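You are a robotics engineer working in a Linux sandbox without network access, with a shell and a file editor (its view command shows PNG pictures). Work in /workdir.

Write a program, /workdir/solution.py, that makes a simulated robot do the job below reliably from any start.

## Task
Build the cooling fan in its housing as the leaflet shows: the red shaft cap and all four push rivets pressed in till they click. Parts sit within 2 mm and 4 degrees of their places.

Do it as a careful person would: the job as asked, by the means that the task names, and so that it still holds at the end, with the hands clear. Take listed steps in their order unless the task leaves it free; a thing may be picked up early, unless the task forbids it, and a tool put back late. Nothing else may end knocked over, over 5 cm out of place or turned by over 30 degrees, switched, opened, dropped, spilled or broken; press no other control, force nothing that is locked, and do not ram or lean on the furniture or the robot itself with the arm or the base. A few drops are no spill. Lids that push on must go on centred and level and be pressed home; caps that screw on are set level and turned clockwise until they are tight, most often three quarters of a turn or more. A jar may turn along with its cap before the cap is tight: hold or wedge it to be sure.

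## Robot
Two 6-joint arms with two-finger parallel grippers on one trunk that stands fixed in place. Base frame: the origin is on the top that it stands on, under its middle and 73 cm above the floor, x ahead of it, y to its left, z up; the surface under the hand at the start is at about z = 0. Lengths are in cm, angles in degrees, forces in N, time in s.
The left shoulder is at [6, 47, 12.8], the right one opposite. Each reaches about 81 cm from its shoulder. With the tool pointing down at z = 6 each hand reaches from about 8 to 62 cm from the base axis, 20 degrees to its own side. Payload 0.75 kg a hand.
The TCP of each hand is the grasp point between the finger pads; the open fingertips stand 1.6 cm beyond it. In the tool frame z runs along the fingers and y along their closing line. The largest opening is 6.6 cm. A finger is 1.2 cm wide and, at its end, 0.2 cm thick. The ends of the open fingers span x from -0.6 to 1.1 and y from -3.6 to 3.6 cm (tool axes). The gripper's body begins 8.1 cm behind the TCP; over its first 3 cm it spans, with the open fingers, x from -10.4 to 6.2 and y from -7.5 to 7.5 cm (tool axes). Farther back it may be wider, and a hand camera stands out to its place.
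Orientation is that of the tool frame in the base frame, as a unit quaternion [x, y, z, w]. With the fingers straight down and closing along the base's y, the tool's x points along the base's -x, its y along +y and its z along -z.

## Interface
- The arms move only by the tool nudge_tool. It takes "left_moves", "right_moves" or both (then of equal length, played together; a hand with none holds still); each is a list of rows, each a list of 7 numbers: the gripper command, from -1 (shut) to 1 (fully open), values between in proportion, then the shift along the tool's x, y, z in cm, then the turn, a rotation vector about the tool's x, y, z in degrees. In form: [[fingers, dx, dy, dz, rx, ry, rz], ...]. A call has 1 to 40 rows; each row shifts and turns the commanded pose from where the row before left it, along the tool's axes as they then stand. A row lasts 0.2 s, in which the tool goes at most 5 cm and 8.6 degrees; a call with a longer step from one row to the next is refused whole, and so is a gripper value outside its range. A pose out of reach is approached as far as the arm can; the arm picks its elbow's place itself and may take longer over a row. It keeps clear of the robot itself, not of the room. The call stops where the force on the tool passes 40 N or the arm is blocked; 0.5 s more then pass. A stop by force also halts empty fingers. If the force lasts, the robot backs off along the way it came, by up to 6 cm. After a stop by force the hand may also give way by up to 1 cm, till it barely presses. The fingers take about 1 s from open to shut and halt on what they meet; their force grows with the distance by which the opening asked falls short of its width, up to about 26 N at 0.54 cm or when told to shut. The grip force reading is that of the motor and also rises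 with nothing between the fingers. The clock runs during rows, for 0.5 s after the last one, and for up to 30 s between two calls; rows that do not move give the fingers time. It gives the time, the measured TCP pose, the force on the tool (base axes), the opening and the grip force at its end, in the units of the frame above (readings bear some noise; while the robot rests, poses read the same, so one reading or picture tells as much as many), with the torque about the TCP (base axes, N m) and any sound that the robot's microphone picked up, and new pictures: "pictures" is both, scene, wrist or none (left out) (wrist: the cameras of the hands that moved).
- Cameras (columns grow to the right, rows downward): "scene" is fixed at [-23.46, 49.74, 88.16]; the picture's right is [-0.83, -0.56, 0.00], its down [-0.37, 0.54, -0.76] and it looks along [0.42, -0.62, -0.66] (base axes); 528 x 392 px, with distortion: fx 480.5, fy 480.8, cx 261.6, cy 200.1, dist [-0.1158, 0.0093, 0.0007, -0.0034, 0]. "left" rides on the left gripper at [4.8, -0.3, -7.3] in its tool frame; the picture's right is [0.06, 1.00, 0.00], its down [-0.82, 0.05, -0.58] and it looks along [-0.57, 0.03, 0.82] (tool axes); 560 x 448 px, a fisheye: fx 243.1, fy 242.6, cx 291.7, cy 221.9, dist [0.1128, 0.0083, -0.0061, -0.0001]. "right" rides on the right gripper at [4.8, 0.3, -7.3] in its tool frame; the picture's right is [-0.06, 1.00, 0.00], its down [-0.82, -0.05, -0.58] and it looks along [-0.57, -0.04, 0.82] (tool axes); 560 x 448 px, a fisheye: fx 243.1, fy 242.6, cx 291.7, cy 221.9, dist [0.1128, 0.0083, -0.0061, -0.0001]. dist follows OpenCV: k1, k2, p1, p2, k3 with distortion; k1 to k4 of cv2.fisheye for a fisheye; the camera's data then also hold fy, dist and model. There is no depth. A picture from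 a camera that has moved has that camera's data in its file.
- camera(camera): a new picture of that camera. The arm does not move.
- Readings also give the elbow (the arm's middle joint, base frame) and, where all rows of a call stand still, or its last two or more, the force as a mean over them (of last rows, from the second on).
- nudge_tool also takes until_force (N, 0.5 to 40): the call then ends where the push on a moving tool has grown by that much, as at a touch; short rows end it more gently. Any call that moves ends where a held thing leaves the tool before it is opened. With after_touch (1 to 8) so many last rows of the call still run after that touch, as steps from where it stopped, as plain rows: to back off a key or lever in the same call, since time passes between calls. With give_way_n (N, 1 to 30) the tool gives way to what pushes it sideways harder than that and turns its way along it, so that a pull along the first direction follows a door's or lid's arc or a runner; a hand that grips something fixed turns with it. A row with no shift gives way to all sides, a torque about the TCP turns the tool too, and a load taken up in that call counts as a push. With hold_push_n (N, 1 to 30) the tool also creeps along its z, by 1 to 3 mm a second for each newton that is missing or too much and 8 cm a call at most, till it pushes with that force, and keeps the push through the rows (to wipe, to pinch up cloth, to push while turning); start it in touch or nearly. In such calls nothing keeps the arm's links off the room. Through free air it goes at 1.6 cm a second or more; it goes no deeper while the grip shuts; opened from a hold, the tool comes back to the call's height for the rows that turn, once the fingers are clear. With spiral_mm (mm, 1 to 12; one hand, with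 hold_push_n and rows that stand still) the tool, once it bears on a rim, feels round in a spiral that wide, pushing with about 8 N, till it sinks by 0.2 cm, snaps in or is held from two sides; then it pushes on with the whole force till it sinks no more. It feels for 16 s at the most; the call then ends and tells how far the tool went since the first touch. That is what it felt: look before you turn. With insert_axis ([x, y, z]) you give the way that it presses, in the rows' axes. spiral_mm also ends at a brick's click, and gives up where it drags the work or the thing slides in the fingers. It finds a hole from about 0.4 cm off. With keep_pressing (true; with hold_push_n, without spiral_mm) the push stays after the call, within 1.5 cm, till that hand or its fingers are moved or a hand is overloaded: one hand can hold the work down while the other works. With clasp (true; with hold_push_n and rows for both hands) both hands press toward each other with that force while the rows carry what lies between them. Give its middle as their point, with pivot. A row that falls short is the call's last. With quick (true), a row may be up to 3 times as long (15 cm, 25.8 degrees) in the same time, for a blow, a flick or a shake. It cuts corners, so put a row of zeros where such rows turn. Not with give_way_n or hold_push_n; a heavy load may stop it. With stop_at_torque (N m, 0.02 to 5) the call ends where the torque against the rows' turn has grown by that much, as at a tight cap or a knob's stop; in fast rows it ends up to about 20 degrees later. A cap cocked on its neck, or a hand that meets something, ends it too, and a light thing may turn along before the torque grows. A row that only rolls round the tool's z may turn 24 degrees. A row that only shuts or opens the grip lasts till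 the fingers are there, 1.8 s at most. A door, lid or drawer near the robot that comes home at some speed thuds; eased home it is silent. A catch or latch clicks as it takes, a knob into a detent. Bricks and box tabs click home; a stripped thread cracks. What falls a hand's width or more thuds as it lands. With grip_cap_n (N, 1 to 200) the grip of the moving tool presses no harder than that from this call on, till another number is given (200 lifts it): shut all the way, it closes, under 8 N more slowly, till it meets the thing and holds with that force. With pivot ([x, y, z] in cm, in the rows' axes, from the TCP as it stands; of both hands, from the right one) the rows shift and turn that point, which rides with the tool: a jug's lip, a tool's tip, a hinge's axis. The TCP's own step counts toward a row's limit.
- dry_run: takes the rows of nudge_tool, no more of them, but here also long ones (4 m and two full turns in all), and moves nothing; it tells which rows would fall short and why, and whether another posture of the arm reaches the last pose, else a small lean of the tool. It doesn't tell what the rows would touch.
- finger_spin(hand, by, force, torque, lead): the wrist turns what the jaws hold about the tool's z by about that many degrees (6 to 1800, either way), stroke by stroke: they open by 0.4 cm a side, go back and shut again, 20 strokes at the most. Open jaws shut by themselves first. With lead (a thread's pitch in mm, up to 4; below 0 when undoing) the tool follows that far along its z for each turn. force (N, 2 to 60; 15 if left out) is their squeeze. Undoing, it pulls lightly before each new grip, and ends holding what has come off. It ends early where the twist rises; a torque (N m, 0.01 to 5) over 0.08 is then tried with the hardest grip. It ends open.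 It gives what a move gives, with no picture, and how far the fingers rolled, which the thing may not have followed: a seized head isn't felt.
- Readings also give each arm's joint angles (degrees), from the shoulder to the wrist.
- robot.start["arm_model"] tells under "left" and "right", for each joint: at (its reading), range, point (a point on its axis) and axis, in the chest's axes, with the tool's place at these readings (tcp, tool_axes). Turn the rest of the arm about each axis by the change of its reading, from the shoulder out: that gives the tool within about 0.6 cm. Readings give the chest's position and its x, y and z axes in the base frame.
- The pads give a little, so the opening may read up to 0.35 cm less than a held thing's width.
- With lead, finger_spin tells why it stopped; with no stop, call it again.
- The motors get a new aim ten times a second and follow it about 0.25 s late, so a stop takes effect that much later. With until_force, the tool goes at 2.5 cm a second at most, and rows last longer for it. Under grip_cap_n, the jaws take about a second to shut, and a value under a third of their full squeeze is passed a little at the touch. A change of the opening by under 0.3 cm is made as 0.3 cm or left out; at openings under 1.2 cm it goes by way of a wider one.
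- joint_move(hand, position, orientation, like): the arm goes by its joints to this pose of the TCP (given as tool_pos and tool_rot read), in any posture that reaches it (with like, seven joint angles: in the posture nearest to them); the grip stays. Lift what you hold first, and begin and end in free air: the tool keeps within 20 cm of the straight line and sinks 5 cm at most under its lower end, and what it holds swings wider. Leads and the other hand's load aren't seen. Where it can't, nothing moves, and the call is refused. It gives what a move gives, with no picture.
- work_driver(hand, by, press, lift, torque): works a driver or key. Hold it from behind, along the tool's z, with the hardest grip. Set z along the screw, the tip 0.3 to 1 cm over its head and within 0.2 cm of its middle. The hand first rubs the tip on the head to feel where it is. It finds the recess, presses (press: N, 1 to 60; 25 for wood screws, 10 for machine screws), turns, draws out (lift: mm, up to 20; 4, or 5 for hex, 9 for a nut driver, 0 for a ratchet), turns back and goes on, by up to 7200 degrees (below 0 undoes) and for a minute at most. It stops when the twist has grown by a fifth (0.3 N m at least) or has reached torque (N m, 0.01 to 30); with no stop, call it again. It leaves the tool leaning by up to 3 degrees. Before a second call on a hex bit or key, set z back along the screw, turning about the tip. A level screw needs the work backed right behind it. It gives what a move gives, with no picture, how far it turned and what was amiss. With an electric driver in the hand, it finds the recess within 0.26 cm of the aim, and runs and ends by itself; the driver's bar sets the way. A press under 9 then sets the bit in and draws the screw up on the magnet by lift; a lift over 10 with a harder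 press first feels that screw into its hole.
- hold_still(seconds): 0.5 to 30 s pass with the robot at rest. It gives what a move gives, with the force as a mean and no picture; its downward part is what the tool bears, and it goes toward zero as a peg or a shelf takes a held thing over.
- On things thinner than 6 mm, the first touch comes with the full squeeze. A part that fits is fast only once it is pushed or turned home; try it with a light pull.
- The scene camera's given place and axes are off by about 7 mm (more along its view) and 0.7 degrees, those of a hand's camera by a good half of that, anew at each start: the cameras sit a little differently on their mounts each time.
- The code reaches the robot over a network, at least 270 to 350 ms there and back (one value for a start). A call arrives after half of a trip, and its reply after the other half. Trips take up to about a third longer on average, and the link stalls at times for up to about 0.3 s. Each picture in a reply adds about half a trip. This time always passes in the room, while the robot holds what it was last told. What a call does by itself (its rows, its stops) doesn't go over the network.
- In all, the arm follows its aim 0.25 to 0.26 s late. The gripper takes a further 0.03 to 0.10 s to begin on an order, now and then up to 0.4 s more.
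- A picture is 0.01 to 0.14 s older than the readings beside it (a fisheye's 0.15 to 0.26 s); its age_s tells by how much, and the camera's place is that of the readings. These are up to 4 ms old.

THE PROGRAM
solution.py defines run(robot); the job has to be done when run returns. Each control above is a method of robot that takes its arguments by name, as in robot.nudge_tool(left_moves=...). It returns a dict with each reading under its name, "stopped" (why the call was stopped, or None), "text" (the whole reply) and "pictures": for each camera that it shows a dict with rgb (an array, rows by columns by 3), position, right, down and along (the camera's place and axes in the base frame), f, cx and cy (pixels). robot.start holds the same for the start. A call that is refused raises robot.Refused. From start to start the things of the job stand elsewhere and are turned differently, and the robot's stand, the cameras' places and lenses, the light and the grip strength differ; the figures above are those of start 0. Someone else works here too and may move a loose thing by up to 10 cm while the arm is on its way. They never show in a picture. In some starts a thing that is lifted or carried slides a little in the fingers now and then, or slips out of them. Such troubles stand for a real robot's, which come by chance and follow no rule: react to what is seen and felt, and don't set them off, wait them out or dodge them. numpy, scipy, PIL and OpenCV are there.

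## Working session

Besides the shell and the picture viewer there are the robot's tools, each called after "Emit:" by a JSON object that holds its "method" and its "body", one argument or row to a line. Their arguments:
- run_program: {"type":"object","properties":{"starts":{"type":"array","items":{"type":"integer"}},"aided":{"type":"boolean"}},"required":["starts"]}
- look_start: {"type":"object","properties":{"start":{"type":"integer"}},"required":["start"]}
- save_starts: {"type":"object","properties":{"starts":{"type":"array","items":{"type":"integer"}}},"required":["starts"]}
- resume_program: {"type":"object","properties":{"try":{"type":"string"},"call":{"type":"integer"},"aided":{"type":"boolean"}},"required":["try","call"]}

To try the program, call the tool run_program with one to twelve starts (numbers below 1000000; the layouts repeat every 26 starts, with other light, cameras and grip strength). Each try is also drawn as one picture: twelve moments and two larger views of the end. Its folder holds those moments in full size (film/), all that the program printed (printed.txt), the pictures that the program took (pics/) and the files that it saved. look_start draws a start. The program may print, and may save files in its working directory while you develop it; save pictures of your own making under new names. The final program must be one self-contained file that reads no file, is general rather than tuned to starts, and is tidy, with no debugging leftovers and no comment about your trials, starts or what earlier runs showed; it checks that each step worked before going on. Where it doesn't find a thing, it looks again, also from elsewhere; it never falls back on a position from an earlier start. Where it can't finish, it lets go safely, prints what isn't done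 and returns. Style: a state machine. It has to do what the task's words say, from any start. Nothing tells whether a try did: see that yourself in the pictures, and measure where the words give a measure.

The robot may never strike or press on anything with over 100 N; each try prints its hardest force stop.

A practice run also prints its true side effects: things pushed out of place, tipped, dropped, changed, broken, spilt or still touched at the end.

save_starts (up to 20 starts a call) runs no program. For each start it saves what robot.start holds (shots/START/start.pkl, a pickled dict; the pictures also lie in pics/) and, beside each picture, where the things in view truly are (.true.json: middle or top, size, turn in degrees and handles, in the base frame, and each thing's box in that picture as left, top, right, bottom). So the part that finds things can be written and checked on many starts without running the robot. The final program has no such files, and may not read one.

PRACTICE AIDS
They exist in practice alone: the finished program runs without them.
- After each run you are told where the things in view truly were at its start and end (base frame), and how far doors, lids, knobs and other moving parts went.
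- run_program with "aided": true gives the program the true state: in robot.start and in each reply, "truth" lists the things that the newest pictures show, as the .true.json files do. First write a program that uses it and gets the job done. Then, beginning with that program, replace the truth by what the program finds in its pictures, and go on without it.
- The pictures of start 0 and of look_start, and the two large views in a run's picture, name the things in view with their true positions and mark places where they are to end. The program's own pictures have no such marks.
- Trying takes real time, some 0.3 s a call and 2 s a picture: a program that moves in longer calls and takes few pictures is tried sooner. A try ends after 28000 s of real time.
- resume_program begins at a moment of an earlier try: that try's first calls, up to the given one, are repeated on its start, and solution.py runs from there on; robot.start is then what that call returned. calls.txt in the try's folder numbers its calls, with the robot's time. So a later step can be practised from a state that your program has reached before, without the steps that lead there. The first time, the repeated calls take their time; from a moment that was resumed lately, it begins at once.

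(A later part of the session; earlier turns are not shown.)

```bash
cd /workdir; ls; wc -l src/*.py dev/*.py 2>/dev/null; cat build.py; cat src/10_geometry.py src/20_picture.py
```

```text
build.py
builds
dev
pics
runs
shots
solution.py
src
start0
survey.py
   148 src/10_geometry.py
   216 src/20_picture.py
   213 src/30_models.py
    87 src/40_calibration.py
   142 src/50_hand.py
   114 src/60_room.py
   137 src/70_plan.py
   107 src/75_parts.py
   521 src/80_job.py
    46 dev/base0.py
    18 dev/body.py
    38 dev/exp1.py
    28 dev/exp2.py
    31 dev/geo0.py
    18 dev/kin0.py
    20 dev/layouts.py
    62 dev/lib.py
    57 dev/mock.py
    19 dev/mont.py
   137 dev/proto.py
   133 dev/proto_base.py
    37 dev/recorder.py
    26 dev/replay.py
    58 dev/riv1.py
    11 dev/rp.py
    77 dev/shape0.py
     9 dev/slides.py
    15 dev/summ.py
     9 dev/surv1.py
    59 dev/trace.py
  2593 total
import glob,sys
s=''.join(open(f).read() for f in sorted(glob.glob('/workdir/src/*.py')))
for f in sys.argv[1:]: s+=open(f'/workdir/dev/{f}.py').read()
compile(s,'solution.py','exec'); open('/workdir/solution.py','w').write(s); print(len(s.split('\n')),'lines')
from dataclasses import dataclass
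from enum import Enum, auto
from itertools import islice, product
from typing import Callable, Sequence

import cv2
import numpy as np
from scipy import ndimage
from scipy.optimize import least_squares
from scipy.spatial.transform import Rotation

# ---------------------------------------------------------------------------
# Rigid motions (4 x 4 matrices; lengths in cm, angles in degrees)
# ---------------------------------------------------------------------------

X, Y, Z = np.eye(3)


def unit(v):
    return v / (np.linalg.norm(v, axis=-1, keepdims=True) + 1e-12)


def pose(rotation=np.eye(3), position=(0, 0, 0)):
    result = np.eye(4)
    result[:3, :3] = rotation
    result[:3, 3] = position
    return result


def shift(x=0.0, y=0.0, z=0.0):
    return pose(position=(x, y, z))


def turn(vector):
    return pose(cv2.Rodrigues(np.radians(vector, dtype=float))[0])


def placed(x, y, z=0.0, yaw=0.0):
    return shift(x, y, z) @ turn(Z * yaw)


def inverse(a):
    return pose(a[:3, :3].T, -a[:3, :3].T @ a[:3, 3])


def carry(a, points):
    return np.asarray(points) @ a[:3, :3].T + a[:3, 3]


def rotation_vector(rotation):
    return Rotation.from_matrix(rotation).as_rotvec(degrees=True)


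def difference(a, b):
    """Shift and turn, in the outer frame's axes, that bring pose b to pose a."""
    return np.r_[a[:3, 3] - b[:3, 3], rotation_vector(a[:3, :3] @ b[:3, :3].T)]


def displaced(a, step):
    """The counterpart of difference: pose a after such a shift and turn."""
    return pose(turn(step[3:])[:3, :3] @ a[:3, :3], a[:3, 3] + step[:3])


def angle_between(a, b):
    return np.degrees(np.arccos(np.clip(unit(a) @ unit(b), -1, 1)))


def heading(vector):
    return np.degrees(np.arctan2(vector[1], vector[0]))


def wrapped(angle, period=360.0):
    return (angle + period / 2) % period - period / 2


def levelled(a, z=0.0):
    return placed(a[0, 3], a[1, 3], z, heading(a[:3, 0]))


def apart(a, b):
    """Horizontal distance between two poses."""
    return np.linalg.norm(a[:2, 3] - b[:2, 3])


# ---------------------------------------------------------------------------
# The right arm and its gripper
# ---------------------------------------------------------------------------

UPPER_ARM = np.array([6.0, 0.0, 30.0])
FOREARM = 30.0
WRIST_TO_TCP = 20.0
FULL_OPENING = 6.6
TIP = np.array([0.305, 0.0, 1.61])          # middle of the fingertips' end edge, tool frame
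TIP_HALF_WIDTH = 0.5
TIP_THICKNESS = 0.176
DOWN = turn(Y * 180)


class Arm:
    """Kinematics of the six joints, from the shoulder out."""

    def __init__(self, shoulder):
        self.shoulder = np.asarray(shoulder, float)

    def frames(self, q):
        base = pose(position=self.shoulder) @ turn(Z * q[0])
        upper = base @ turn(Y * q[1])
        elbow = upper @ shift(*UPPER_ARM) @ turn(Y * q[2])
        roll = elbow @ shift(z=FOREARM) @ turn(Z * q[3])
        wrist = roll @ turn(Y * q[4])
        return base, upper, elbow, roll, wrist, wrist @ turn(Z * q[5]) @ shift(z=WRIST_TO_TCP)

    def tool(self, q):
        return self.frames(q)[-1]

    def jacobian(self, q, point=(0, 0, 0)):
        """Shift (cm) and turn (degrees) of a point of the tool for one degree of each joint."""
        frames = np.array(self.frames(q))
        axes = frames[np.arange(6), :3, [2, 1, 1, 2, 1, 2]]
        levers = carry(frames[-1], point) - frames[:, :3, 3]
        return np.vstack([np.radians(np.cross(axes, levers)).T, axes.T])

    def joints(self, tools):
        """Joint angles, elbow up, for one tool pose or a stack of them; NaN out of reach."""
        wrist = tools[..., :3, 3] - WRIST_TO_TCP * tools[..., :3, 2] - self.shoulder
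        out, up = np.hypot(wrist[..., 0], wrist[..., 1]), wrist[..., 2]
        span, upper = np.hypot(out, up), np.linalg.norm(UPPER_ARM)
        with np.errstate(invalid="ignore"):
            at_shoulder = np.arccos((span ** 2 + upper ** 2 - FOREARM ** 2) / (2 * span * upper))
            at_wrist = np.arccos((span ** 2 - upper ** 2 + FOREARM ** 2) / (2 * span * FOREARM))
        swing = np.arctan2(wrist[..., 1], wrist[..., 0])
        lean = np.arctan2(out, up) - at_shoulder - np.arctan2(UPPER_ARM[0], UPPER_ARM[2])
        pitch = np.arctan2(out, up) + at_wrist
        cs, ss, cp, sp = np.cos(swing), np.sin(swing), np.cos(pitch), np.sin(pitch)
        forearm = np.stack([np.stack([cs * cp, ss * cp, -sp], -1),
                            np.stack([-ss, cs, 0 * cs], -1),
                            np.stack([cs * sp, ss * sp, cp], -1)], -2)
        hand = forearm @ tools[..., :3, :3]
        return np.degrees(np.stack([
            swing, lean, pitch - lean,
            np.arctan2(hand[..., 1, 2], hand[..., 0, 2]),
            np.arccos(np.clip(hand[..., 2, 2], -1, 1)),
            np.arctan2(hand[..., 2, 1], -hand[..., 2, 0])], -1))


def tool_at(point, yaw, lean=0.0, roll=0.0):
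    """Tool pose with the fingertips at a point; lean > 0 lowers the camera's side, roll lowers one finger."""
    return placed(*point, yaw) @ turn(Y * -lean) @ turn(X * roll) @ DOWN @ shift(*-TIP)


# ---------------------------------------------------------------------------
# Pictures, and fitting edge models to them
# ---------------------------------------------------------------------------

GREY, BLUE, RED, CREAM = range(4)
CHANNEL_MIX = np.array([[1 / 3, 1 / 3, 1 / 3], [-1, 0, 1], [1, -1, 0], [2.0, -0.5, -0.5]], np.float32)
POINT, TANGENT, OUTWARD, SIGN, CHANNEL = slice(0, 3), slice(3, 6), slice(6, 9), 9, 10


class View:
    """One fisheye picture of the right hand's camera."""

    def __init__(self, picture, opening):
        self.rgb = np.asarray(picture["rgb"])
        self.focal = np.array([picture["f"], picture["fy"]])
        self.centre = np.array([picture["cx"], picture["cy"]])
        self.distortion = np.asarray(picture["dist"])
        axes = np.column_stack([picture["right"], picture["down"], picture["along"]])
        self.read_pose = pose(Rotation.from_matrix(axes).as_matrix(), picture["position"])
        self.opening = opening
        self.camera = self.read_pose
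        self.size = np.array(self.rgb.shape[1::-1])
        rows, columns = np.indices(self.rgb.shape[:2])
        radius = np.hypot(columns - self.centre[0], rows - self.centre[1])
        self.blind = (radius > 1.15 * self.focal[0]) | (rows < 3) | (rows >= self.size[1] - 3)
        self.blind |= (columns < 3) | (columns >= self.size[0] - 3)
        self.hidden = self.blind.copy()
        self.colour = self._balanced(~self.blind & (rows < 0.45 * self.size[1]))
        self.channels = np.moveaxis(self.colour @ CHANNEL_MIX.T, -1, 0).copy()
        self.channels[CREAM] -= 4 * np.maximum(-self.channels[BLUE] - 0.3 * self.channels[GREY], 0)

    def _balanced(self, region):
        """The picture scaled so that its plain grey surfaces read (1, 1, 1)."""
        colour = cv2.GaussianBlur(self.rgb.astype(np.float32), (0, 0), 0.7)
        sample = colour[region][::5]
        level = sample.mean(1)
        plain = np.ptp(sample, axis=1) < 0.35 * level
        if plain.sum() > 200:
            sample, level = sample[plain], level[plain]
        return colour / np.maximum(np.median(sample[level >= np.median(level)], axis=0), 1)

    def pixels(self, points):
        """Picture positions of points given in the camera's frame."""
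        aside = np.hypot(points[..., 0], points[..., 1]) + 1e-9
        angle = np.arctan2(aside, points[..., 2])
        bent = angle * np.polyval(np.r_[self.distortion[3::-1], 1], np.minimum(angle, 1.5) ** 2)
        return points[..., :2] * (bent / aside)[..., None] * self.focal + self.centre

    def project(self, points):
        return self.pixels(carry(inverse(self.camera), points))

    def indices(self, pixels):
        index = np.clip(np.round(pixels), 0, self.size - 1).astype(int)
        return index[..., 1], index[..., 0]

    def sees(self, points):
        return ~self.hidden[self.indices(self.project(points))]

    def cover(self, pixels, margin=3):
        """Mark a polygon of the picture as hidden."""
        mask = np.zeros(self.hidden.shape, np.uint8)
        outline = [np.round(pixels).astype(np.int32)]
        cv2.fillPoly(mask, outline, 1)
        cv2.polylines(mask, outline, True, 1, 2 * margin + 1)
        self.hidden = self.hidden | (mask > 0)

    def plan(self, grid):
        """The colours at a grid of points, and which of the points are in sight."""
        pixels = self.project(grid).astype(np.float32)
        colour = cv2.remap(self.colour, pixels[..., 0], pixels[..., 1], cv2.INTER_LINEAR)
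        return colour, ~self.hidden[self.indices(pixels)]


def edges(points, tangents, outwards, sign, channel):
    """Edge samples. sign: +1 where the channel rises outward, -1 where it falls, 0 for either."""
    count = len(points)
    return np.c_[points, np.broadcast_to(tangents, (count, 3)), np.broadcast_to(outwards, (count, 3)),
                 np.full(count, sign), np.full(count, channel)]


def ring(radius, z, count, sign, channel=GREY, centre=(0, 0)):
    angles = (np.arange(count) + 0.5) * 2 * np.pi / count
    out = np.c_[np.cos(angles), np.sin(angles), 0 * angles]
    return edges(out * radius + [*centre, z], np.cross(Z, out), out, sign, channel)


def segment(start, end, outward, count, sign, channel=GREY):
    start, end = np.asarray(start, float), np.asarray(end, float)
    along = (np.arange(count)[:, None] + 0.5) / count
    return edges(start + (end - start) * along, unit(end - start), outward, sign, channel)


def moved(model, a):
    rotation = a[:3, :3].T
    return np.c_[carry(a, model[:, POINT]), model[:, TANGENT] @ rotation, model[:, OUTWARD] @ rotation, model[:, SIGN:]]


def fourfold(*parts):
    return np.vstack([moved(np.vstack(parts), turn(Z * 90 * k)) for k in range(4)])


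def traced(view, model, mask):
    """Pixels and outward normals of edges given in the camera's frame, and which are in sight."""
    at = view.pixels(model[:, POINT])
    along = unit(view.pixels(model[:, POINT] + 0.01 * model[:, TANGENT]) - at)
    normal = along[:, ::-1] * [1, -1]
    outward = view.pixels(model[:, POINT] + 0.01 * model[:, OUTWARD]) - at
    normal *= np.where((normal * outward).sum(1) < 0, -1, 1)[:, None]
    return at, normal, ~mask[view.indices(at)]


def profiles(view, model, at, normal, offsets):
    """Contrast across each edge, in its expected sense, at the offsets along its normal."""
    spread = normal[:, ::-1] * [1, -1]
    step = offsets[1] - offsets[0]
    wider = np.r_[offsets[0] - step, offsets, offsets[-1] + step]
    where = (at[:, None, None] + normal[:, None, None] * wider[None, :, None, None]
             + spread[:, None, None] * np.array([-1.0, 0.0, 1.0])[None, None, :, None])
    channel = np.broadcast_to(model[:, CHANNEL, None, None], where.shape[:-1])
    values = ndimage.map_coordinates(view.channels, [channel, where[..., 1], where[..., 0]], order=1, mode="nearest")
    level = ndimage.map_coordinates(view.channels[GREY], [at[:, 1], at[:, 0]], order=1, mode="nearest")
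    values = values.mean(2)
    slope = (values[:, 2:] - values[:, :-2]) / (2 * step) / (0.3 + 0.7 * level[:, None])
    return np.where(model[:, SIGN, None] == 0, np.abs(slope), slope * model[:, SIGN, None])


def edge_offsets(view, model, at, normal, reach):
    """Distance in pixels from each edge sample to its match in the picture, and the match's contrast."""
    offsets = np.arange(-reach - 0.5, reach + 0.51, 0.5)
    slope = profiles(view, model, at, normal, offsets)
    before, here, after = slope[:, :-2], slope[:, 1:-1], slope[:, 2:]
    appeal = np.where((here > before) & (here >= after), np.sqrt(np.maximum(here, 0)), 0)
    best = (appeal * np.exp(-0.5 * (offsets[1:-1] / reach) ** 2)).argmax(1)
    pick = np.arange(len(model)), best
    bend = np.minimum(before[pick] - 2 * here[pick] + after[pick], -1e-9)
    fine = np.clip(0.25 * (before[pick] - after[pick]) / bend, -0.25, 0.25)
    return offsets[1:-1][best] + fine, appeal[pick] ** 2


class Fit:
    """A fitted pose, how well the picture fixes it, and how many of the edges in sight agree."""

    def __init__(self, where, information, matched, in_sight):
        self.pose = where
        self.information = information
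        self.matched = matched
        self.missed = in_sight - matched
        self.share = matched / max(in_sight, 1)

    def good(self, share, matched):
        return self.share >= share and self.matched >= matched


def fit_pose(views, model, start, spread, reaches=(4, 3, 2, 2), prior=None, cameras=None, unmasked=False):
    """Pose that lays a model's edges on the pictures.

    model(view, eye) gives the edges in sight from the point eye of its own frame; spread is how far the
    pose is expected to lie from prior (x, y, z, and turns about them); cameras replaces the views' poses.
    """
    prior = start if prior is None else prior
    cameras = cameras or [view.camera for view in views]
    stiffness = np.diag(1 / np.asarray(spread, float) ** 2)
    where = start
    for reach in reaches:
        rows, misses, trust, in_sight = [], [], [], 0
        for view, camera in zip(views, cameras):
            local = inverse(camera) @ where
            seen = moved(model(view, inverse(local)[:3, 3]), local)
            at, normal, clear = traced(view, seen, view.blind if unmasked else view.hidden)
            seen, at, normal = seen[clear], at[clear], normal[clear]
            miss, contrast = edge_offsets(view, seen, at, normal, reach)
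            pull = np.stack([((view.pixels(seen[:, POINT] + 0.01 * axis) - at) * normal).sum(1) / 0.01
                             for axis in (X, Y, Z)], 1) @ camera[:3, :3].T
            lever = carry(camera, seen[:, POINT]) - where[:3, 3]
            rows.append(np.c_[pull, np.radians(np.cross(lever, pull))])
            misses.append(miss)
            trust.append(np.clip((contrast - 0.008) / 0.03, 0, 1))
            in_sight += len(seen)
        rows, misses, trust = np.vstack(rows), np.concatenate(misses), np.concatenate(trust)
        step = np.zeros(6)
        for scale in (0.6 * reach, 0.4 * reach, 0.3 * reach, 0.3 * reach):
            weights = trust / (1 + ((misses - rows @ step) / scale) ** 2) ** 2 / 0.5
            information = rows.T @ (rows * weights[:, None])
            step = np.linalg.solve(information + stiffness,
                                   rows.T @ (weights * misses) - stiffness @ difference(where, prior))
        where = displaced(where, step)
    matched = np.sum((trust > 0.15) & (np.abs(misses - rows @ step) < 0.8))
    return Fit(where, information, int(matched), in_sight)


def best_guesses(view, model, guesses, window, count=3, camera=None, unmasked=False):
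    """Slide each guessed pose across the picture, up to window pixels; the poses whose edges lie best."""
    camera = view.camera if camera is None else camera
    smooth = [cv2.GaussianBlur(channel, (0, 0), 1.0) for channel in view.channels]
    scale = 1 / (0.3 + 0.7 * smooth[GREY])
    slopes = np.array([np.stack(np.gradient(channel)[::-1], -1) * scale[..., None] for channel in smooth])
    mask = view.blind if unmasked else view.hidden
    steps = np.arange(-window, window + 0.1, 1.0 if window <= 8 else 2.0)
    slides = np.stack(np.meshgrid(steps, steps), -1).reshape(-1, 2)
    found = []
    for guess in guesses:
        local = inverse(camera) @ guess
        seen = moved(model(view, inverse(local)[:3, 3]), local)
        at, normal, _ = traced(view, seen, mask)
        index = view.indices(at + slides[:, None])
        slope = (slopes[(seen[:, CHANNEL].astype(int),) + index] * normal).sum(-1)
        slope = np.where(seen[:, SIGN] == 0, 0.5 * np.abs(slope), slope * seen[:, SIGN])
        scores = (np.tanh(slope / 0.04) * ~mask[index]).sum(1)
        middle = seen[:, POINT].mean(0)
        across = np.linalg.svd(middle[None])[2][1:]
        rate = np.stack([view.pixels(middle + 0.01 * axis) - view.pixels(middle) for axis in across], 1) / 0.01
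        slide = np.linalg.solve(rate, slides[scores.argmax()]) @ across
        found.append((scores.max(), shift(*camera[:3, :3] @ slide) @ guess))
    return [guess for _, guess in sorted(found, key=lambda item: -item[0])[:count]]
```

```bash
cd /workdir; cat src/30_models.py src/40_calibration.py
```

```text
# ---------------------------------------------------------------------------
# Shapes of the parts and of the fingers
# ---------------------------------------------------------------------------

HOUSING_HALF = 6.2
HOUSING_TOP = 3.77
BORE_RADIUS = 5.72
HOLE_OFFSET = 5.25
SHAFT_TOP = 4.2
ROTOR_SEAT = 1.0                            # heights of the parts' undersides in the finished fan
CAP_SEAT = 3.55
GUARD_SEAT = 3.48
RIVET_SEAT = 4.05

ROTOR_RADIUS = 5.37
HUB_RADIUS = 2.1
HUB_TOP = 2.4
BLADE_TOP = 1.47
BLADES = 7

GUARD_RADIUS = 5.7
GUARD_TOP = 1.55
EAR_TOP = 0.55
KNOB_RADIUS = 1.7
KNOB_TOP = 2.7

CAP_RADIUS = 0.8
CAP_TOP = 1.1

FLANGE_RADIUS = 0.66
FLANGE_TOP = 0.17
HEAD_RADIUS = 0.61
HEAD_TOP = 0.9
SHANK_RADIUS = 0.225
SHANK_LENGTH = 1.18


def sight_radius(model, eye, z):
    """How far from the axis each edge's line of sight passes through the height z."""
    points = model[:, POINT]
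    crossing = points + (eye - points) * ((z - points[:, 2]) / (eye[2] - points[:, 2]))[:, None]
    return np.hypot(crossing[:, 0], crossing[:, 1])


def screened(model, eye, cylinders, beyond=0.0):
    """Whose line of sight meets one of the (radius, low, high) cylinders; with beyond = 1, also behind the edge."""
    points = model[:, POINT]
    ray = eye - points
    nearest = -(points[:, :2] * ray[:, :2]).sum(1) / ((ray[:, :2] ** 2).sum(1) + 1e-9)
    hit = np.zeros(len(model), bool)
    for radius, low, high in cylinders:
        ends = np.sort((np.array([low + 0.02, high - 0.02]) - points[:, 2:]) / (ray[:, 2:] + 1e-9), axis=1)
        first, last = np.maximum(ends[:, 0], -beyond), np.minimum(ends[:, 1], 1)
        closest = points[:, :2] + ray[:, :2] * np.clip(nearest, first, last)[:, None]
        hit |= (first < last) & (np.linalg.norm(closest, axis=1) < radius - 0.02)
    return hit


def facing(model, eye):
    """Cosine by which each edge's outward side faces the eye."""
    return (model[:, OUTWARD] * unit(eye - model[:, POINT])).sum(1)


def rim(radius, z, count, up, sign, channel):
    """The ring at the upper (up = 1) or lower (up = -1) end of a cylinder."""
    model = ring(radius, z, count, sign, channel)
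    model[:, OUTWARD] = unit(model[:, OUTWARD] + up * Z)
    return model


def flanks(eye, lower, upper, count, sign, channel):
    """The two outline edges of a round body between two (radius, z) points of its profile."""
    toward = unit(eye * [1, 1, 0])
    lean = min(lower[0] / max(np.hypot(eye[0], eye[1]), 1e-6), 1.0)
    sides = [toward * lean + side * np.cross(Z, toward) * np.sqrt(1 - lean ** 2) for side in (1, -1)]
    return np.vstack([segment(out * lower[0] + Z * lower[1], out * upper[0] + Z * upper[1], out, count, sign, channel)
                      for out in sides])


def finger_corners(opening):
    """The near and far inner corners of the +y fingertip, and the two outline edges that run back from it."""
    inner = TIP + Y * opening / 2
    return (inner + X * TIP_HALF_WIDTH, inner - X * TIP_HALF_WIDTH,
            np.array([0.199, 0.443, -1.0]), np.array([-0.352, 0.097, -1.0]))


def finger_edges(view, eye):
    near, far, outer, inner = finger_corners(view.opening)
    back = near + Y * TIP_THICKNESS
    one = np.vstack([segment(near - 0.15 * X, far + 0.15 * X, -Y, 6, 1),
                     segment(far + 0.2 * inner, far + 4.0 * inner, -Y, 20, 1),
                     segment(back + 0.15 * outer, back + 2.6 * outer, Z, 20, 1)])
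    return np.vstack([one, moved(one, pose(np.diag([1, -1, 1])))])


def finger_outlines(opening):
    """For each finger, tool-frame points along the border of what it hides from the camera."""
    near, far, outer, inner = finger_corners(opening)
    back = near + Y * TIP_THICKNESS
    shoulder = back + 3.6 * outer
    border = np.vstack([shoulder + np.outer([30, 12, 8, 5, 3, 1.5], Y), back + np.outer(np.linspace(3.6, 0, 5), outer),
                        near, far + np.outer(np.linspace(0, 13, 9), inner), far + 13 * inner + 30 * Y])
    return border, border * [1, -1, 1]


HOUSING_SIDES = fourfold(segment([HOUSING_HALF, -4.3, HOUSING_TOP], [HOUSING_HALF, 4.3, HOUSING_TOP], X, 18, 0))
HOUSING_HOLES = fourfold(ring(0.21, HOUSING_TOP, 10, 1, centre=(HOLE_OFFSET, HOLE_OFFSET)))
HOUSING_FEET = fourfold(segment([HOUSING_HALF, -5.6, 0], [HOUSING_HALF, 5.6, 0], X, 14, 0))
BORE_RIM = ring(BORE_RADIUS, HOUSING_TOP, 84, 1)
BORE_INSIDE = np.vstack([ring(BORE_RADIUS, 0, 48, 0), ring(1.85, 0.8, 24, -1, RED)])


def frame_edges(view, eye):
    """The housing's outside, in sight whatever has been put into it."""
    return np.vstack([HOUSING_SIDES, HOUSING_HOLES, BORE_RIM, HOUSING_FEET[facing(HOUSING_FEET, eye) > 0.15]])


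def housing_edges(view, eye):
    inside = BORE_INSIDE[sight_radius(BORE_INSIDE, eye, HOUSING_TOP) < BORE_RADIUS - 0.2]
    return np.vstack([frame_edges(view, eye), inside])


def blade_edge(radius, angle, z, side):
    """An edge of a blade: its tip (side 0), or the edge that leads (1) or trails (-1)."""
    out = np.c_[np.cos(np.radians(angle)), np.sin(np.radians(angle)), 0 * angle]
    points = out * np.reshape(radius, (-1, 1)) + Z * np.reshape(z, (-1, 1))
    return edges(points, unit(np.gradient(points, axis=0)), side * np.cross(Z, out) if side else out, 1, GREY)


def blade_outlines():
    across, inward = np.linspace(0.08, 0.92, 9), np.linspace(0.06, 0.5, 4)
    radius, sweep = ROTOR_RADIUS - 3.37 * inward, -16.8 * inward + 5.4 * inward ** 2
    blade = np.vstack([blade_edge(ROTOR_RADIUS, -39.2 * across, BLADE_TOP - 1.12 * across - 0.16 * across ** 2, 0),
                       blade_edge(radius, sweep, BLADE_TOP, 1), blade_edge(radius, sweep - 39.2, 0.19, -1)])
    return np.vstack([moved(blade, turn(Z * 360 * k / BLADES)) for k in range(BLADES)])


BLADE_EDGES = blade_outlines()
HUB_RIM = ring(HUB_RADIUS, HUB_TOP, 40, 0)
HUB_BORE = ring(0.41, HUB_TOP, 20, 1)


def rotor_edges(view, eye):
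    return np.vstack([HUB_RIM, HUB_BORE, BLADE_EDGES[~screened(BLADE_EDGES, eye, [(HUB_RADIUS + 0.1, 0, HUB_TOP)])]])


def hub_edges(view, eye):
    """What stands out of the rotor in the dark of the housing."""
    return HUB_RIM


def ear_outlines():
    shoulder = [7.42, 0.93, EAR_TOP]
    half = np.vstack([segment([6.0, 0.66, EAR_TOP], shoulder, Y, 5, -1, BLUE),
                      segment(shoulder, [8.35, 0, EAR_TOP], unit(X + Y), 4, -1, BLUE)])
    ear = moved(np.vstack([half, moved(half, pose(np.diag([1, -1, 1])))]), turn(Z * 45))
    return fourfold(ear, ring(0.26, EAR_TOP, 8, 1, centre=(HOLE_OFFSET, HOLE_OFFSET)))


EAR_EDGES = ear_outlines()
GUARD_RIM = ring(GUARD_RADIUS, GUARD_TOP, 64, -1, BLUE)
SPOKE = np.vstack([segment([2.4, 0.13 * side, GUARD_TOP], [5.3, 0.13 * side, GUARD_TOP], Y * side, 4, -1)
                   for side in (1, -1)])
GRILLE_EDGES = np.vstack([fourfold(SPOKE, moved(SPOKE, turn(Z * 45))), ring(5.43, GUARD_TOP, 32, 1, BLUE),
                          ring(KNOB_RADIUS, KNOB_TOP, 28, -1)])


def guard_edges(view, eye):
    return np.vstack([EAR_EDGES[~screened(EAR_EDGES, eye, [(GUARD_RADIUS + 0.1, 0, GUARD_TOP)])],
                      GUARD_RIM[facing(GUARD_RIM, eye) < 0.1],
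                      GRILLE_EDGES[~screened(GRILLE_EDGES, eye, [(KNOB_RADIUS, GUARD_TOP, KNOB_TOP)])]])


def guarded_edges(view, eye):
    """The housing with the guard on it."""
    return moved(guard_edges(view, eye - Z * GUARD_SEAT), shift(z=GUARD_SEAT))


CAP_RIMS = np.vstack([rim(CAP_RADIUS - 0.01, 0.02, 32, -1, -1, RED), rim(CAP_RADIUS - 0.03, CAP_TOP - 0.03, 32, 1, -1, RED)])


def cap_edges(view, eye):
    outline = CAP_RIMS[~screened(CAP_RIMS, eye, [(CAP_RADIUS - 0.02, 0.02, CAP_TOP - 0.03)], 1)]
    return np.vstack([outline, flanks(eye, (CAP_RADIUS, 0.1), (CAP_RADIUS, CAP_TOP - 0.1), 4, -1, RED)])


RIVET_BODY = [(FLANGE_RADIUS, 0, FLANGE_TOP), (HEAD_RADIUS - 0.03, 0, HEAD_TOP - 0.04), (SHANK_RADIUS, -0.87, 0)]
FLANGE_UNDERSIDE = rim(FLANGE_RADIUS, 0, 24, -1, 0, CREAM)
HEAD_RIMS = np.vstack([rim(FLANGE_RADIUS, FLANGE_TOP, 24, 1, -1, CREAM),
                       rim(HEAD_RADIUS - 0.03, HEAD_TOP - 0.04, 24, 1, -1, CREAM)])


def rivet_edges(view, eye):
    sides = np.vstack([flanks(eye, (HEAD_RADIUS, FLANGE_TOP + 0.05), (HEAD_RADIUS, HEAD_TOP - 0.1), 5, -1, CREAM),
                       flanks(eye, (SHANK_RADIUS, -0.87), (SHANK_RADIUS, -0.05), 6, -1, CREAM),
                       flanks(eye, (0.08, -SHANK_LENGTH), (SHANK_RADIUS, -0.87), 3, -1, CREAM)])
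    return np.vstack([FLANGE_UNDERSIDE[~screened(FLANGE_UNDERSIDE, eye, RIVET_BODY, float(eye[2] > -1.5))],
                      HEAD_RIMS[~screened(HEAD_RIMS, eye, RIVET_BODY, 1)], sides[~screened(sides, eye, RIVET_BODY)]])


HEAD_FACE = ring(HEAD_RADIUS - 0.03, HEAD_TOP - 0.03, 40, -1)


def head_edges(view, eye):
    """The far rim of an upright rivet's head, which stands out against whatever is behind it."""
    return HEAD_FACE[HEAD_FACE[:, OUTWARD] @ unit(eye * [1, 1, 0]) < 0.3]


def lying(x, y, yaw):
    """Pose of a rivet on its side, with its head toward yaw."""
    return placed(x, y, FLANGE_RADIUS - 0.01, yaw) @ turn(Y * 90)


# ---------------------------------------------------------------------------
# Where the hand and its camera truly are
# ---------------------------------------------------------------------------

JOINT_SPREAD = np.array([0.05, 1.0, 1.0, 3.0, 3.0, 3.0])
MOUNT_SPREAD = np.array([0.4, 0.4, 0.4, 0.4, 0.4, 0.4])
READING_NOISE = np.array([0.04, 0.04, 0.04, 0.1, 0.1, 0.1])


def whitener(information, noise):
    """Matrix that scales a pose error to standard deviations."""
    covariance = np.linalg.inv(information + 1e-3 * np.eye(6)) + np.diag(np.square(noise))
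    return np.linalg.inv(np.linalg.cholesky(covariance))


class Calibration:
    """Errors of the joint readings and of the camera's mount, learnt from the fingers and the housing."""

    def __init__(self, arm, given_mount):
        self.arm = arm
        self.given_mount = given_mount
        self.mount = given_mount
        self.offsets = np.zeros(6)
        self.finger_fit = None
        self.sightings = []

    def read_joints(self, view):
        return self.arm.joints(view.read_pose @ inverse(self.given_mount))

    def tool(self, joints):
        return self.arm.tool(joints + self.offsets)

    def joints(self, tools):
        return self.arm.joints(tools) - self.offsets

    def place(self, view):
        """Give a view its true camera pose and mask the fingers in it."""
        view.tool = self.tool(self.read_joints(view))
        view.camera = view.tool @ self.mount
        view.hidden = view.blind
        for outline in finger_outlines(view.opening):
            view.cover(view.pixels(carry(inverse(self.mount), outline)))
        return view

    def learn_fingers(self, views):
        """Fix the mount by the outline of the fingers; False if it is not found."""
        mounts = [self.mount] * len(views)
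        starts = best_guesses(views[0], finger_edges, [shift(*step * unit(TIP - self.mount[:3, 3]))
                                                       for step in np.arange(-0.9, 1.0, 0.3)],
                              24, 3, self.mount, unmasked=True)
        fits = [fit_pose(views, finger_edges, start, [1, 1, 1, 0.4, 0.4, 0.4], (5, 4, 3, 2, 2), np.eye(4), mounts, True)
                for start in starts]
        best = max(fits, key=lambda fit: fit.matched)
        if not best.good(0.5, 60):
            return False
        self.finger_fit = (inverse(self.mount) @ best.pose, whitener(best.information, [0.01] * 3 + [0.15] * 3))
        self.mount = inverse(self.finger_fit[0])
        return True

    def add_sighting(self, view, fit):
        """Learn from a fit of the housing, forgetting earlier sightings if it has been moved since."""
        self.sightings.append((self.read_joints(view), inverse(view.camera) @ fit.pose,
                               whitener(fit.information, READING_NOISE)))
        housing, misfit = self._solve(fit.pose)
        while misfit > 7 and len(self.sightings) > 1:
            del self.sightings[0]
            housing, misfit = self._solve(fit.pose)
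        return housing

    def _solve(self, housing):
        def residuals(values):
            mount = displaced(self.given_mount, values[6:12])
            standing = placed(values[12], values[13], 0, values[14])
            parts = [values[:6] / JOINT_SPREAD, values[6:12] / MOUNT_SPREAD,
                     self.finger_fit[1] @ difference(mount @ self.finger_fit[0], np.eye(4))]
            for joints, seen, weight in self.sightings:
                parts.append(weight @ difference(self.arm.tool(joints + values[:6]) @ mount @ seen, standing))
            return np.concatenate(parts)

        start = np.r_[self.offsets, difference(self.mount, self.given_mount), housing[:2, 3], heading(housing[:3, 0])]
        result = least_squares(residuals, start, loss="soft_l1", f_scale=2.0, max_nfev=20)
        self.offsets = result.x[:6]
        self.mount = displaced(self.given_mount, result.x[6:12])
        misfit = np.linalg.norm(result.fun[18:].reshape(-1, 6), axis=1).max()
        return placed(result.x[12], result.x[13], 0, result.x[14]), misfit
```

```bash
cd /workdir; cat src/50_hand.py src/60_room.py
```

```text
# ---------------------------------------------------------------------------
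# Moving the right hand
# ---------------------------------------------------------------------------

FRICTION_PLAY = np.array([0.27, 0.63, 0.52, 0.15, 0.15, 0.25])     # degrees that a joint trails its aim
SAG_AT_REST = np.array([0.0, 0.3, -0.62, 0.0, 0.0, 0.0])
SAG_PER_LEVER = np.array([0.0, 0.027, 0.0, 0.06, 0.03, 0.0])       # degrees for each cm of the hand's lever
JOINT_STIFFNESS = np.array([43.0, 265.0, 227.0, 10.4, 37.1, 10.4])  # N m / rad
HAND_MASS_CENTRE = np.array([0.0, 0.0, -12.0])
MAX_ROWS = 40


class Trouble(Exception):
    """A step cannot go on as planned."""


def read_pose(reply):
    return pose(Rotation.from_quat(reply["right_tool_rot"]).as_matrix(), reply["right_tool_pos"])


class Hand:
    """Takes the hand to true poses, allowing for the joints' friction, sag and reading errors."""

    def __init__(self, robot):
        start = robot.start
        self.robot = robot
        self.arm = Arm(start["chest position"]
                       + np.array(start["arm_model"]["right"]["point"][1]) @ np.array(start["chest axes"]))
        camera = View(start["pictures"]["right"], FULL_OPENING).read_pose
        self.calibration = Calibration(self.arm, inverse(read_pose(start)) @ camera)
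        self.opening = FULL_OPENING
        self.extra_trail = np.zeros((2, 6))
        self.clicks = 0
        self._note(start)
        self.aim = self.joints

    def _note(self, reply):
        self.reply = reply
        self.joints = self.arm.joints(read_pose(reply))
        self.width = reply["right_grip_width"]
        self.clicks += any(sound in reply["text"] for sound in ("snap", "click"))

    @property
    def tool(self):
        return self.calibration.tool(self.joints)

    def _trail(self, joints, sense):
        """By how much the aims must lead joints that turn in this sense (-1 to 1 each)."""
        lever = np.degrees(self.arm.jacobian(joints, HAND_MASS_CENTRE)[2])
        learnt = self.extra_trail[0] * (1 - sense) / 2 + self.extra_trail[1] * (1 + sense) / 2
        return SAG_AT_REST + SAG_PER_LEVER * lever + FRICTION_PLAY * sense + learnt

    def _rows(self, aims):
        tools = [self.arm.tool(aim) for aim in (self.aim, *aims)]
        steps = [inverse(before) @ after for before, after in zip(tools, tools[1:])]
        fingers = float(np.clip(2 * self.opening / FULL_OPENING - 1, -1, 1))
        return [[fingers, *step[:3, 3].tolist(), *rotation_vector(step[:3, :3]).tolist()] for step in steps]

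    def _subdivided(self, start, path, pace):
        """The path in steps of at most pace cm and 2 * pace degrees."""
        steps = []
        for before, after in zip((start, *path), path):
            rate = self.arm.jacobian((before + after) / 2) @ (after - before)
            count = int(max(np.linalg.norm(rate[:3]), np.linalg.norm(rate[3:]) / 2,
                            np.abs(after - before).max() / 3) / pace) + 1
            steps.extend(np.linspace(before, after, count + 1)[1:])
        return np.array(steps)

    def _send(self, aims, pictures="none", **options):
        aims = self._subdivided(self.aim, aims, 3.6)
        for first in range(0, len(aims), MAX_ROWS):
            part = aims[first:first + MAX_ROWS]
            self._note(self.robot.nudge_tool(right_moves=self._rows(part), pictures=pictures, **options))
            self.aim = part[-1]
            if self.reply["stopped"] or "short by" in self.reply["text"]:
                self.aim = self.joints
                raise Trouble(self.reply["stopped"] or "a move fell short")

    def take_aim(self):
        """Tell the arm, in free air, an aim that is known in the base frame; rows only shift that aim."""
        aim = self.joints + self._trail(self.joints, np.zeros(6))
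        tool = self.arm.tool(aim)
        self._note(self.robot.joint_move(hand="right", position=tool[:3, 3].tolist(),
                                         orientation=Rotation.from_matrix(tool[:3, :3]).as_quat().tolist()))
        self.aim = aim

    def _aims(self, path, pace):
        path = self._subdivided(self.joints, path, pace)
        senses = np.clip(np.diff(path, axis=0, prepend=[self.joints]) / 0.04, -1, 1)
        return np.array([joints + self._trail(joints, sense) for joints, sense in zip(path, senses)]), senses[-1]

    def can_follow(self, path):
        """Whether the robot lets the arm go along this path of joint readings."""
        aims = self._aims(path, 3.0)[0]
        sample = aims[np.unique(np.linspace(0, len(aims) - 1, MAX_ROWS).round().astype(int))]
        return "fall short" not in self.robot.dry_run(right_moves=self._rows(sample))["text"]

    def follow(self, path, pace=3.0, free=True):
        """Go along a path of joint readings; a move through free air refines the friction estimate."""
        aims, sense = self._aims(path, pace)
        self._send([*aims, aims[-1]])
        if free:
            miss = np.clip(path[-1] - self.joints, -0.5, 0.5)
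            self.extra_trail += miss * np.array([0.4 - 0.2 * sense, 0.4 + 0.2 * sense]) * np.abs(sense)
            self.extra_trail = np.clip(self.extra_trail, -0.6, 0.6)

    def line(self, start, target):
        """Joint readings along the straight line between two true poses."""
        step = difference(target, start)
        count = int(np.linalg.norm(step[:3]) / 1.5 + np.linalg.norm(step[3:]) / 5) + 1
        path = self.calibration.joints(np.array([displaced(start, step * (k + 1) / count) for k in range(count)]))
        if np.isnan(path).any():
            raise Trouble("a pose is out of reach")
        return path

    def glide(self, target, pace=1.0, free=True):
        self.follow(self.line(self.tool, target), pace, free)

    def settle(self, target, point=TIP, aside=0.06, upright=0.15, tries=6):
        """Correct the pose until a point that rides with the tool is where the target puts it."""
        for _ in range(tries):
            miss = carry(target, point) - carry(self.tool, point)
            askew = np.linalg.norm(difference(target, self.tool)[3:]) > 0.8
            if not askew and np.linalg.norm(miss[:2]) < aside and abs(miss[2]) < upright:
                break
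            self.glide(target if askew else shift(*miss * [1, 1, abs(miss[2]) > upright / 2]) @ self.tool)

    def bear(self, start, force, point):
        """Add a downward force (N) at a point to the aim start, with nothing sideways."""
        torques = -force * np.degrees(self.arm.jacobian(self.joints, point)[2]) / 100
        aim = start + np.degrees(torques / JOINT_STIFFNESS)
        self._send([*np.linspace(self.aim, aim, 5)[1:], aim])

    def grip(self, opening):
        self.opening = opening
        self._send([self.aim] * 2)

    def look(self):
        self._send([self.aim], pictures="wrist")
        return self.calibration.place(View(self.reply["pictures"]["right"], max(self.width, 0)))


# ---------------------------------------------------------------------------
# Keeping clear of things, and choosing poses that the arm can take
# ---------------------------------------------------------------------------

JOINT_LOW = np.array([-20.0, -60.0, 36.0, -165.0, 18.0, -168.0])
JOINT_HIGH = np.array([75.5, 66.0, 165.0, 165.0, 120.0, 168.0])
SIDE_ROOM = 10.5                            # the arm keeps within this much to the right of its shoulder


class Solid:
    """A prism that reaches down from its top; its plan is a rectangle with rounded corners."""

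    def __init__(self, where, half_x, half_y, top, rounding=0.0):
        self.where = where
        self.to_local = inverse(where)
        self.core = np.array([half_x, half_y]) - rounding
        self.top = top
        self.rounding = rounding

    def corners(self):
        half_x, half_y = self.core + self.rounding
        return carry(self.where, lattice([-half_x, half_x], [-half_y, half_y], [0, self.top]))

    def distance(self, points):
        local = carry(self.to_local, points)
        x, y, up = np.abs(local[..., 0]) - self.core[0], np.abs(local[..., 1]) - self.core[1], local[..., 2] - self.top
        aside = np.hypot(np.maximum(x, 0), np.maximum(y, 0)) + np.minimum(np.maximum(x, y), 0) - self.rounding
        return np.hypot(np.maximum(aside, 0), np.maximum(up, 0)) + np.minimum(np.maximum(aside, up), 0)


def post(where, radius, top):
    return Solid(where, radius, radius, top, radius)


CLUTTER = Solid(np.eye(4), 500, 500, 3.2)   # stands for loose things that may have been moved


def lattice(xs, ys, zs):
    return np.stack(np.meshgrid(xs, ys, zs), -1).reshape(-1, 3)


def hand_points(opening):
    """Points on the outside of the fingers, the gripper's body and the wrist, in the tool frame."""
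    fingers = [lattice([TIP[0] - TIP_HALF_WIDTH - 0.352 * back, TIP[0], TIP[0] + TIP_HALF_WIDTH + 0.2 * back],
                       np.array([-1, 1]) * (opening / 2 + TIP_THICKNESS + 0.443 * back), [TIP[2] - back])
               for back in (0, 0.6, 1.3, 2.2, 3.3, 4.6, 6.2, 8.0)]
    return np.vstack([*fingers, lattice([-3.5, 3.0], np.linspace(-7.5, 7.5, 7), [-8.1, -11]),
                      lattice([6.2], [-2, 0, 2], [-8.1, -11]), lattice([-7, -10.4], [-2.5, 0, 2.5], [-9.4, -13]),
                      lattice([-3.5, 3.5], [-3.5, 3.5], [-15, -19, -23])])


def clearance(tools, opening, solids, load=None):
    """Room, beyond a margin that grows toward the wrist, between the hand at each pose and the solids."""
    points = hand_points(opening)
    margins = np.minimum(0.1 + 0.09 * (TIP[2] - points[:, 2]), 1.2)
    if load is not None:
        points, margins = np.vstack([points, load]), np.r_[margins, np.zeros(len(load))]
    placed_points = points @ np.swapaxes(tools[:, :3, :3], 1, 2) + tools[:, None, :3, 3]
    return np.min([(solid.distance(placed_points) - margins).min(1) for solid in solids], axis=0)


def elbow_room(joints):
    """How far the upper arm, when it leans back, stays inside the room at the side."""
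    swing, lean = np.radians(joints[..., 0]), np.radians(joints[..., 1])
    return SIDE_ROOM + UPPER_ARM[2] * np.sin(lean) * np.sin(swing) - 3 * np.abs(np.sin(swing)) - 4 * np.cos(swing)


def leeway(joints):
    """How far each joint, and the elbow, is inside its limits; negative out of reach."""
    inside = np.minimum(joints - JOINT_LOW, JOINT_HIGH - joints)
    return np.nan_to_num(np.concatenate([inside, elbow_room(joints)[..., None]], -1), nan=-99)


def strain(joints):
    """Cost of postures, rising toward the limits and the stretched arm and wrist; infinite beyond them."""
    inside = leeway(joints)
    cost = (np.maximum(1 - inside / [3, 8, 25, 20, 22, 25, 2], 0) ** 2).sum(-1) + 0.2 * (joints[..., 5] / 180) ** 2
    return np.where(inside.min(-1) < 0, np.inf, cost)


def awkwardness(calibration, tools, opening, solids, wanted, load=None):
    """Cost of tool poses: the arm's strain, and how far they fall short of the room wanted."""
    cost = strain(calibration.joints(tools))
    possible = np.isfinite(cost)
    if possible.any():
        room = clearance(tools[possible], opening, solids, load)
        cost[possible] += np.where(room < -0.25, np.inf, 4 * np.maximum(1 - room / wanted, 0) ** 3)
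    return cost


def raised(calibration, joints, level, pull):
    """The posture with the fingertips at least at a level, drawn toward the middle of the arm's reach."""
    tool = calibration.tool(joints)
    rise = max(level - carry(tool, TIP)[2], 0)
    outward = (carry(tool, -WRIST_TO_TCP * Z) - calibration.arm.shoulder) * [1, 1, 0]
    drawn = unit(outward) * np.clip(36 - np.linalg.norm(outward), -pull * rise, pull * rise)
    return calibration.joints(shift(*drawn + Z * rise) @ tool)


def routes(calibration, start, end, opening, solids, load=None):
    """Paths of joint readings, lowest first, that keep clear of the solids but for their two ends."""
    for level, pull in ((0, 0), (6, 0), (9, 0), (9, 0.8), (12, 0), (12, 0.8), (16, 0.8), (21, 0.8), (26, 0.8)):
        corners = np.array([start, raised(calibration, start, level, pull), raised(calibration, end, level, pull), end])
        if leeway(corners[1:3]).min() < min(leeway(start).min() - 1, -4):
            continue
        path = np.vstack([np.linspace(a, b, int(np.abs(b - a).max() / 2) + 2) for a, b in zip(corners, corners[1:])])
        tools = np.array([calibration.tool(joints) for joints in path])
        room = clearance(tools, opening, solids, load)
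        needed = [room[k] - 0.15 + 0.25 * np.linalg.norm(tools[:, :3, 3] - tools[k, :3, 3], axis=1) for k in (0, -1)]
        elbow = elbow_room(path)
        if (room >= np.minimum(np.min(needed, axis=0), 1.5)).all() and elbow.min() >= min(elbow[0], 0) - 0.3:
            yield corners[np.r_[False, np.abs(np.diff(corners, axis=0)).max(1) > 1e-6] | [False, False, False, True]]
```

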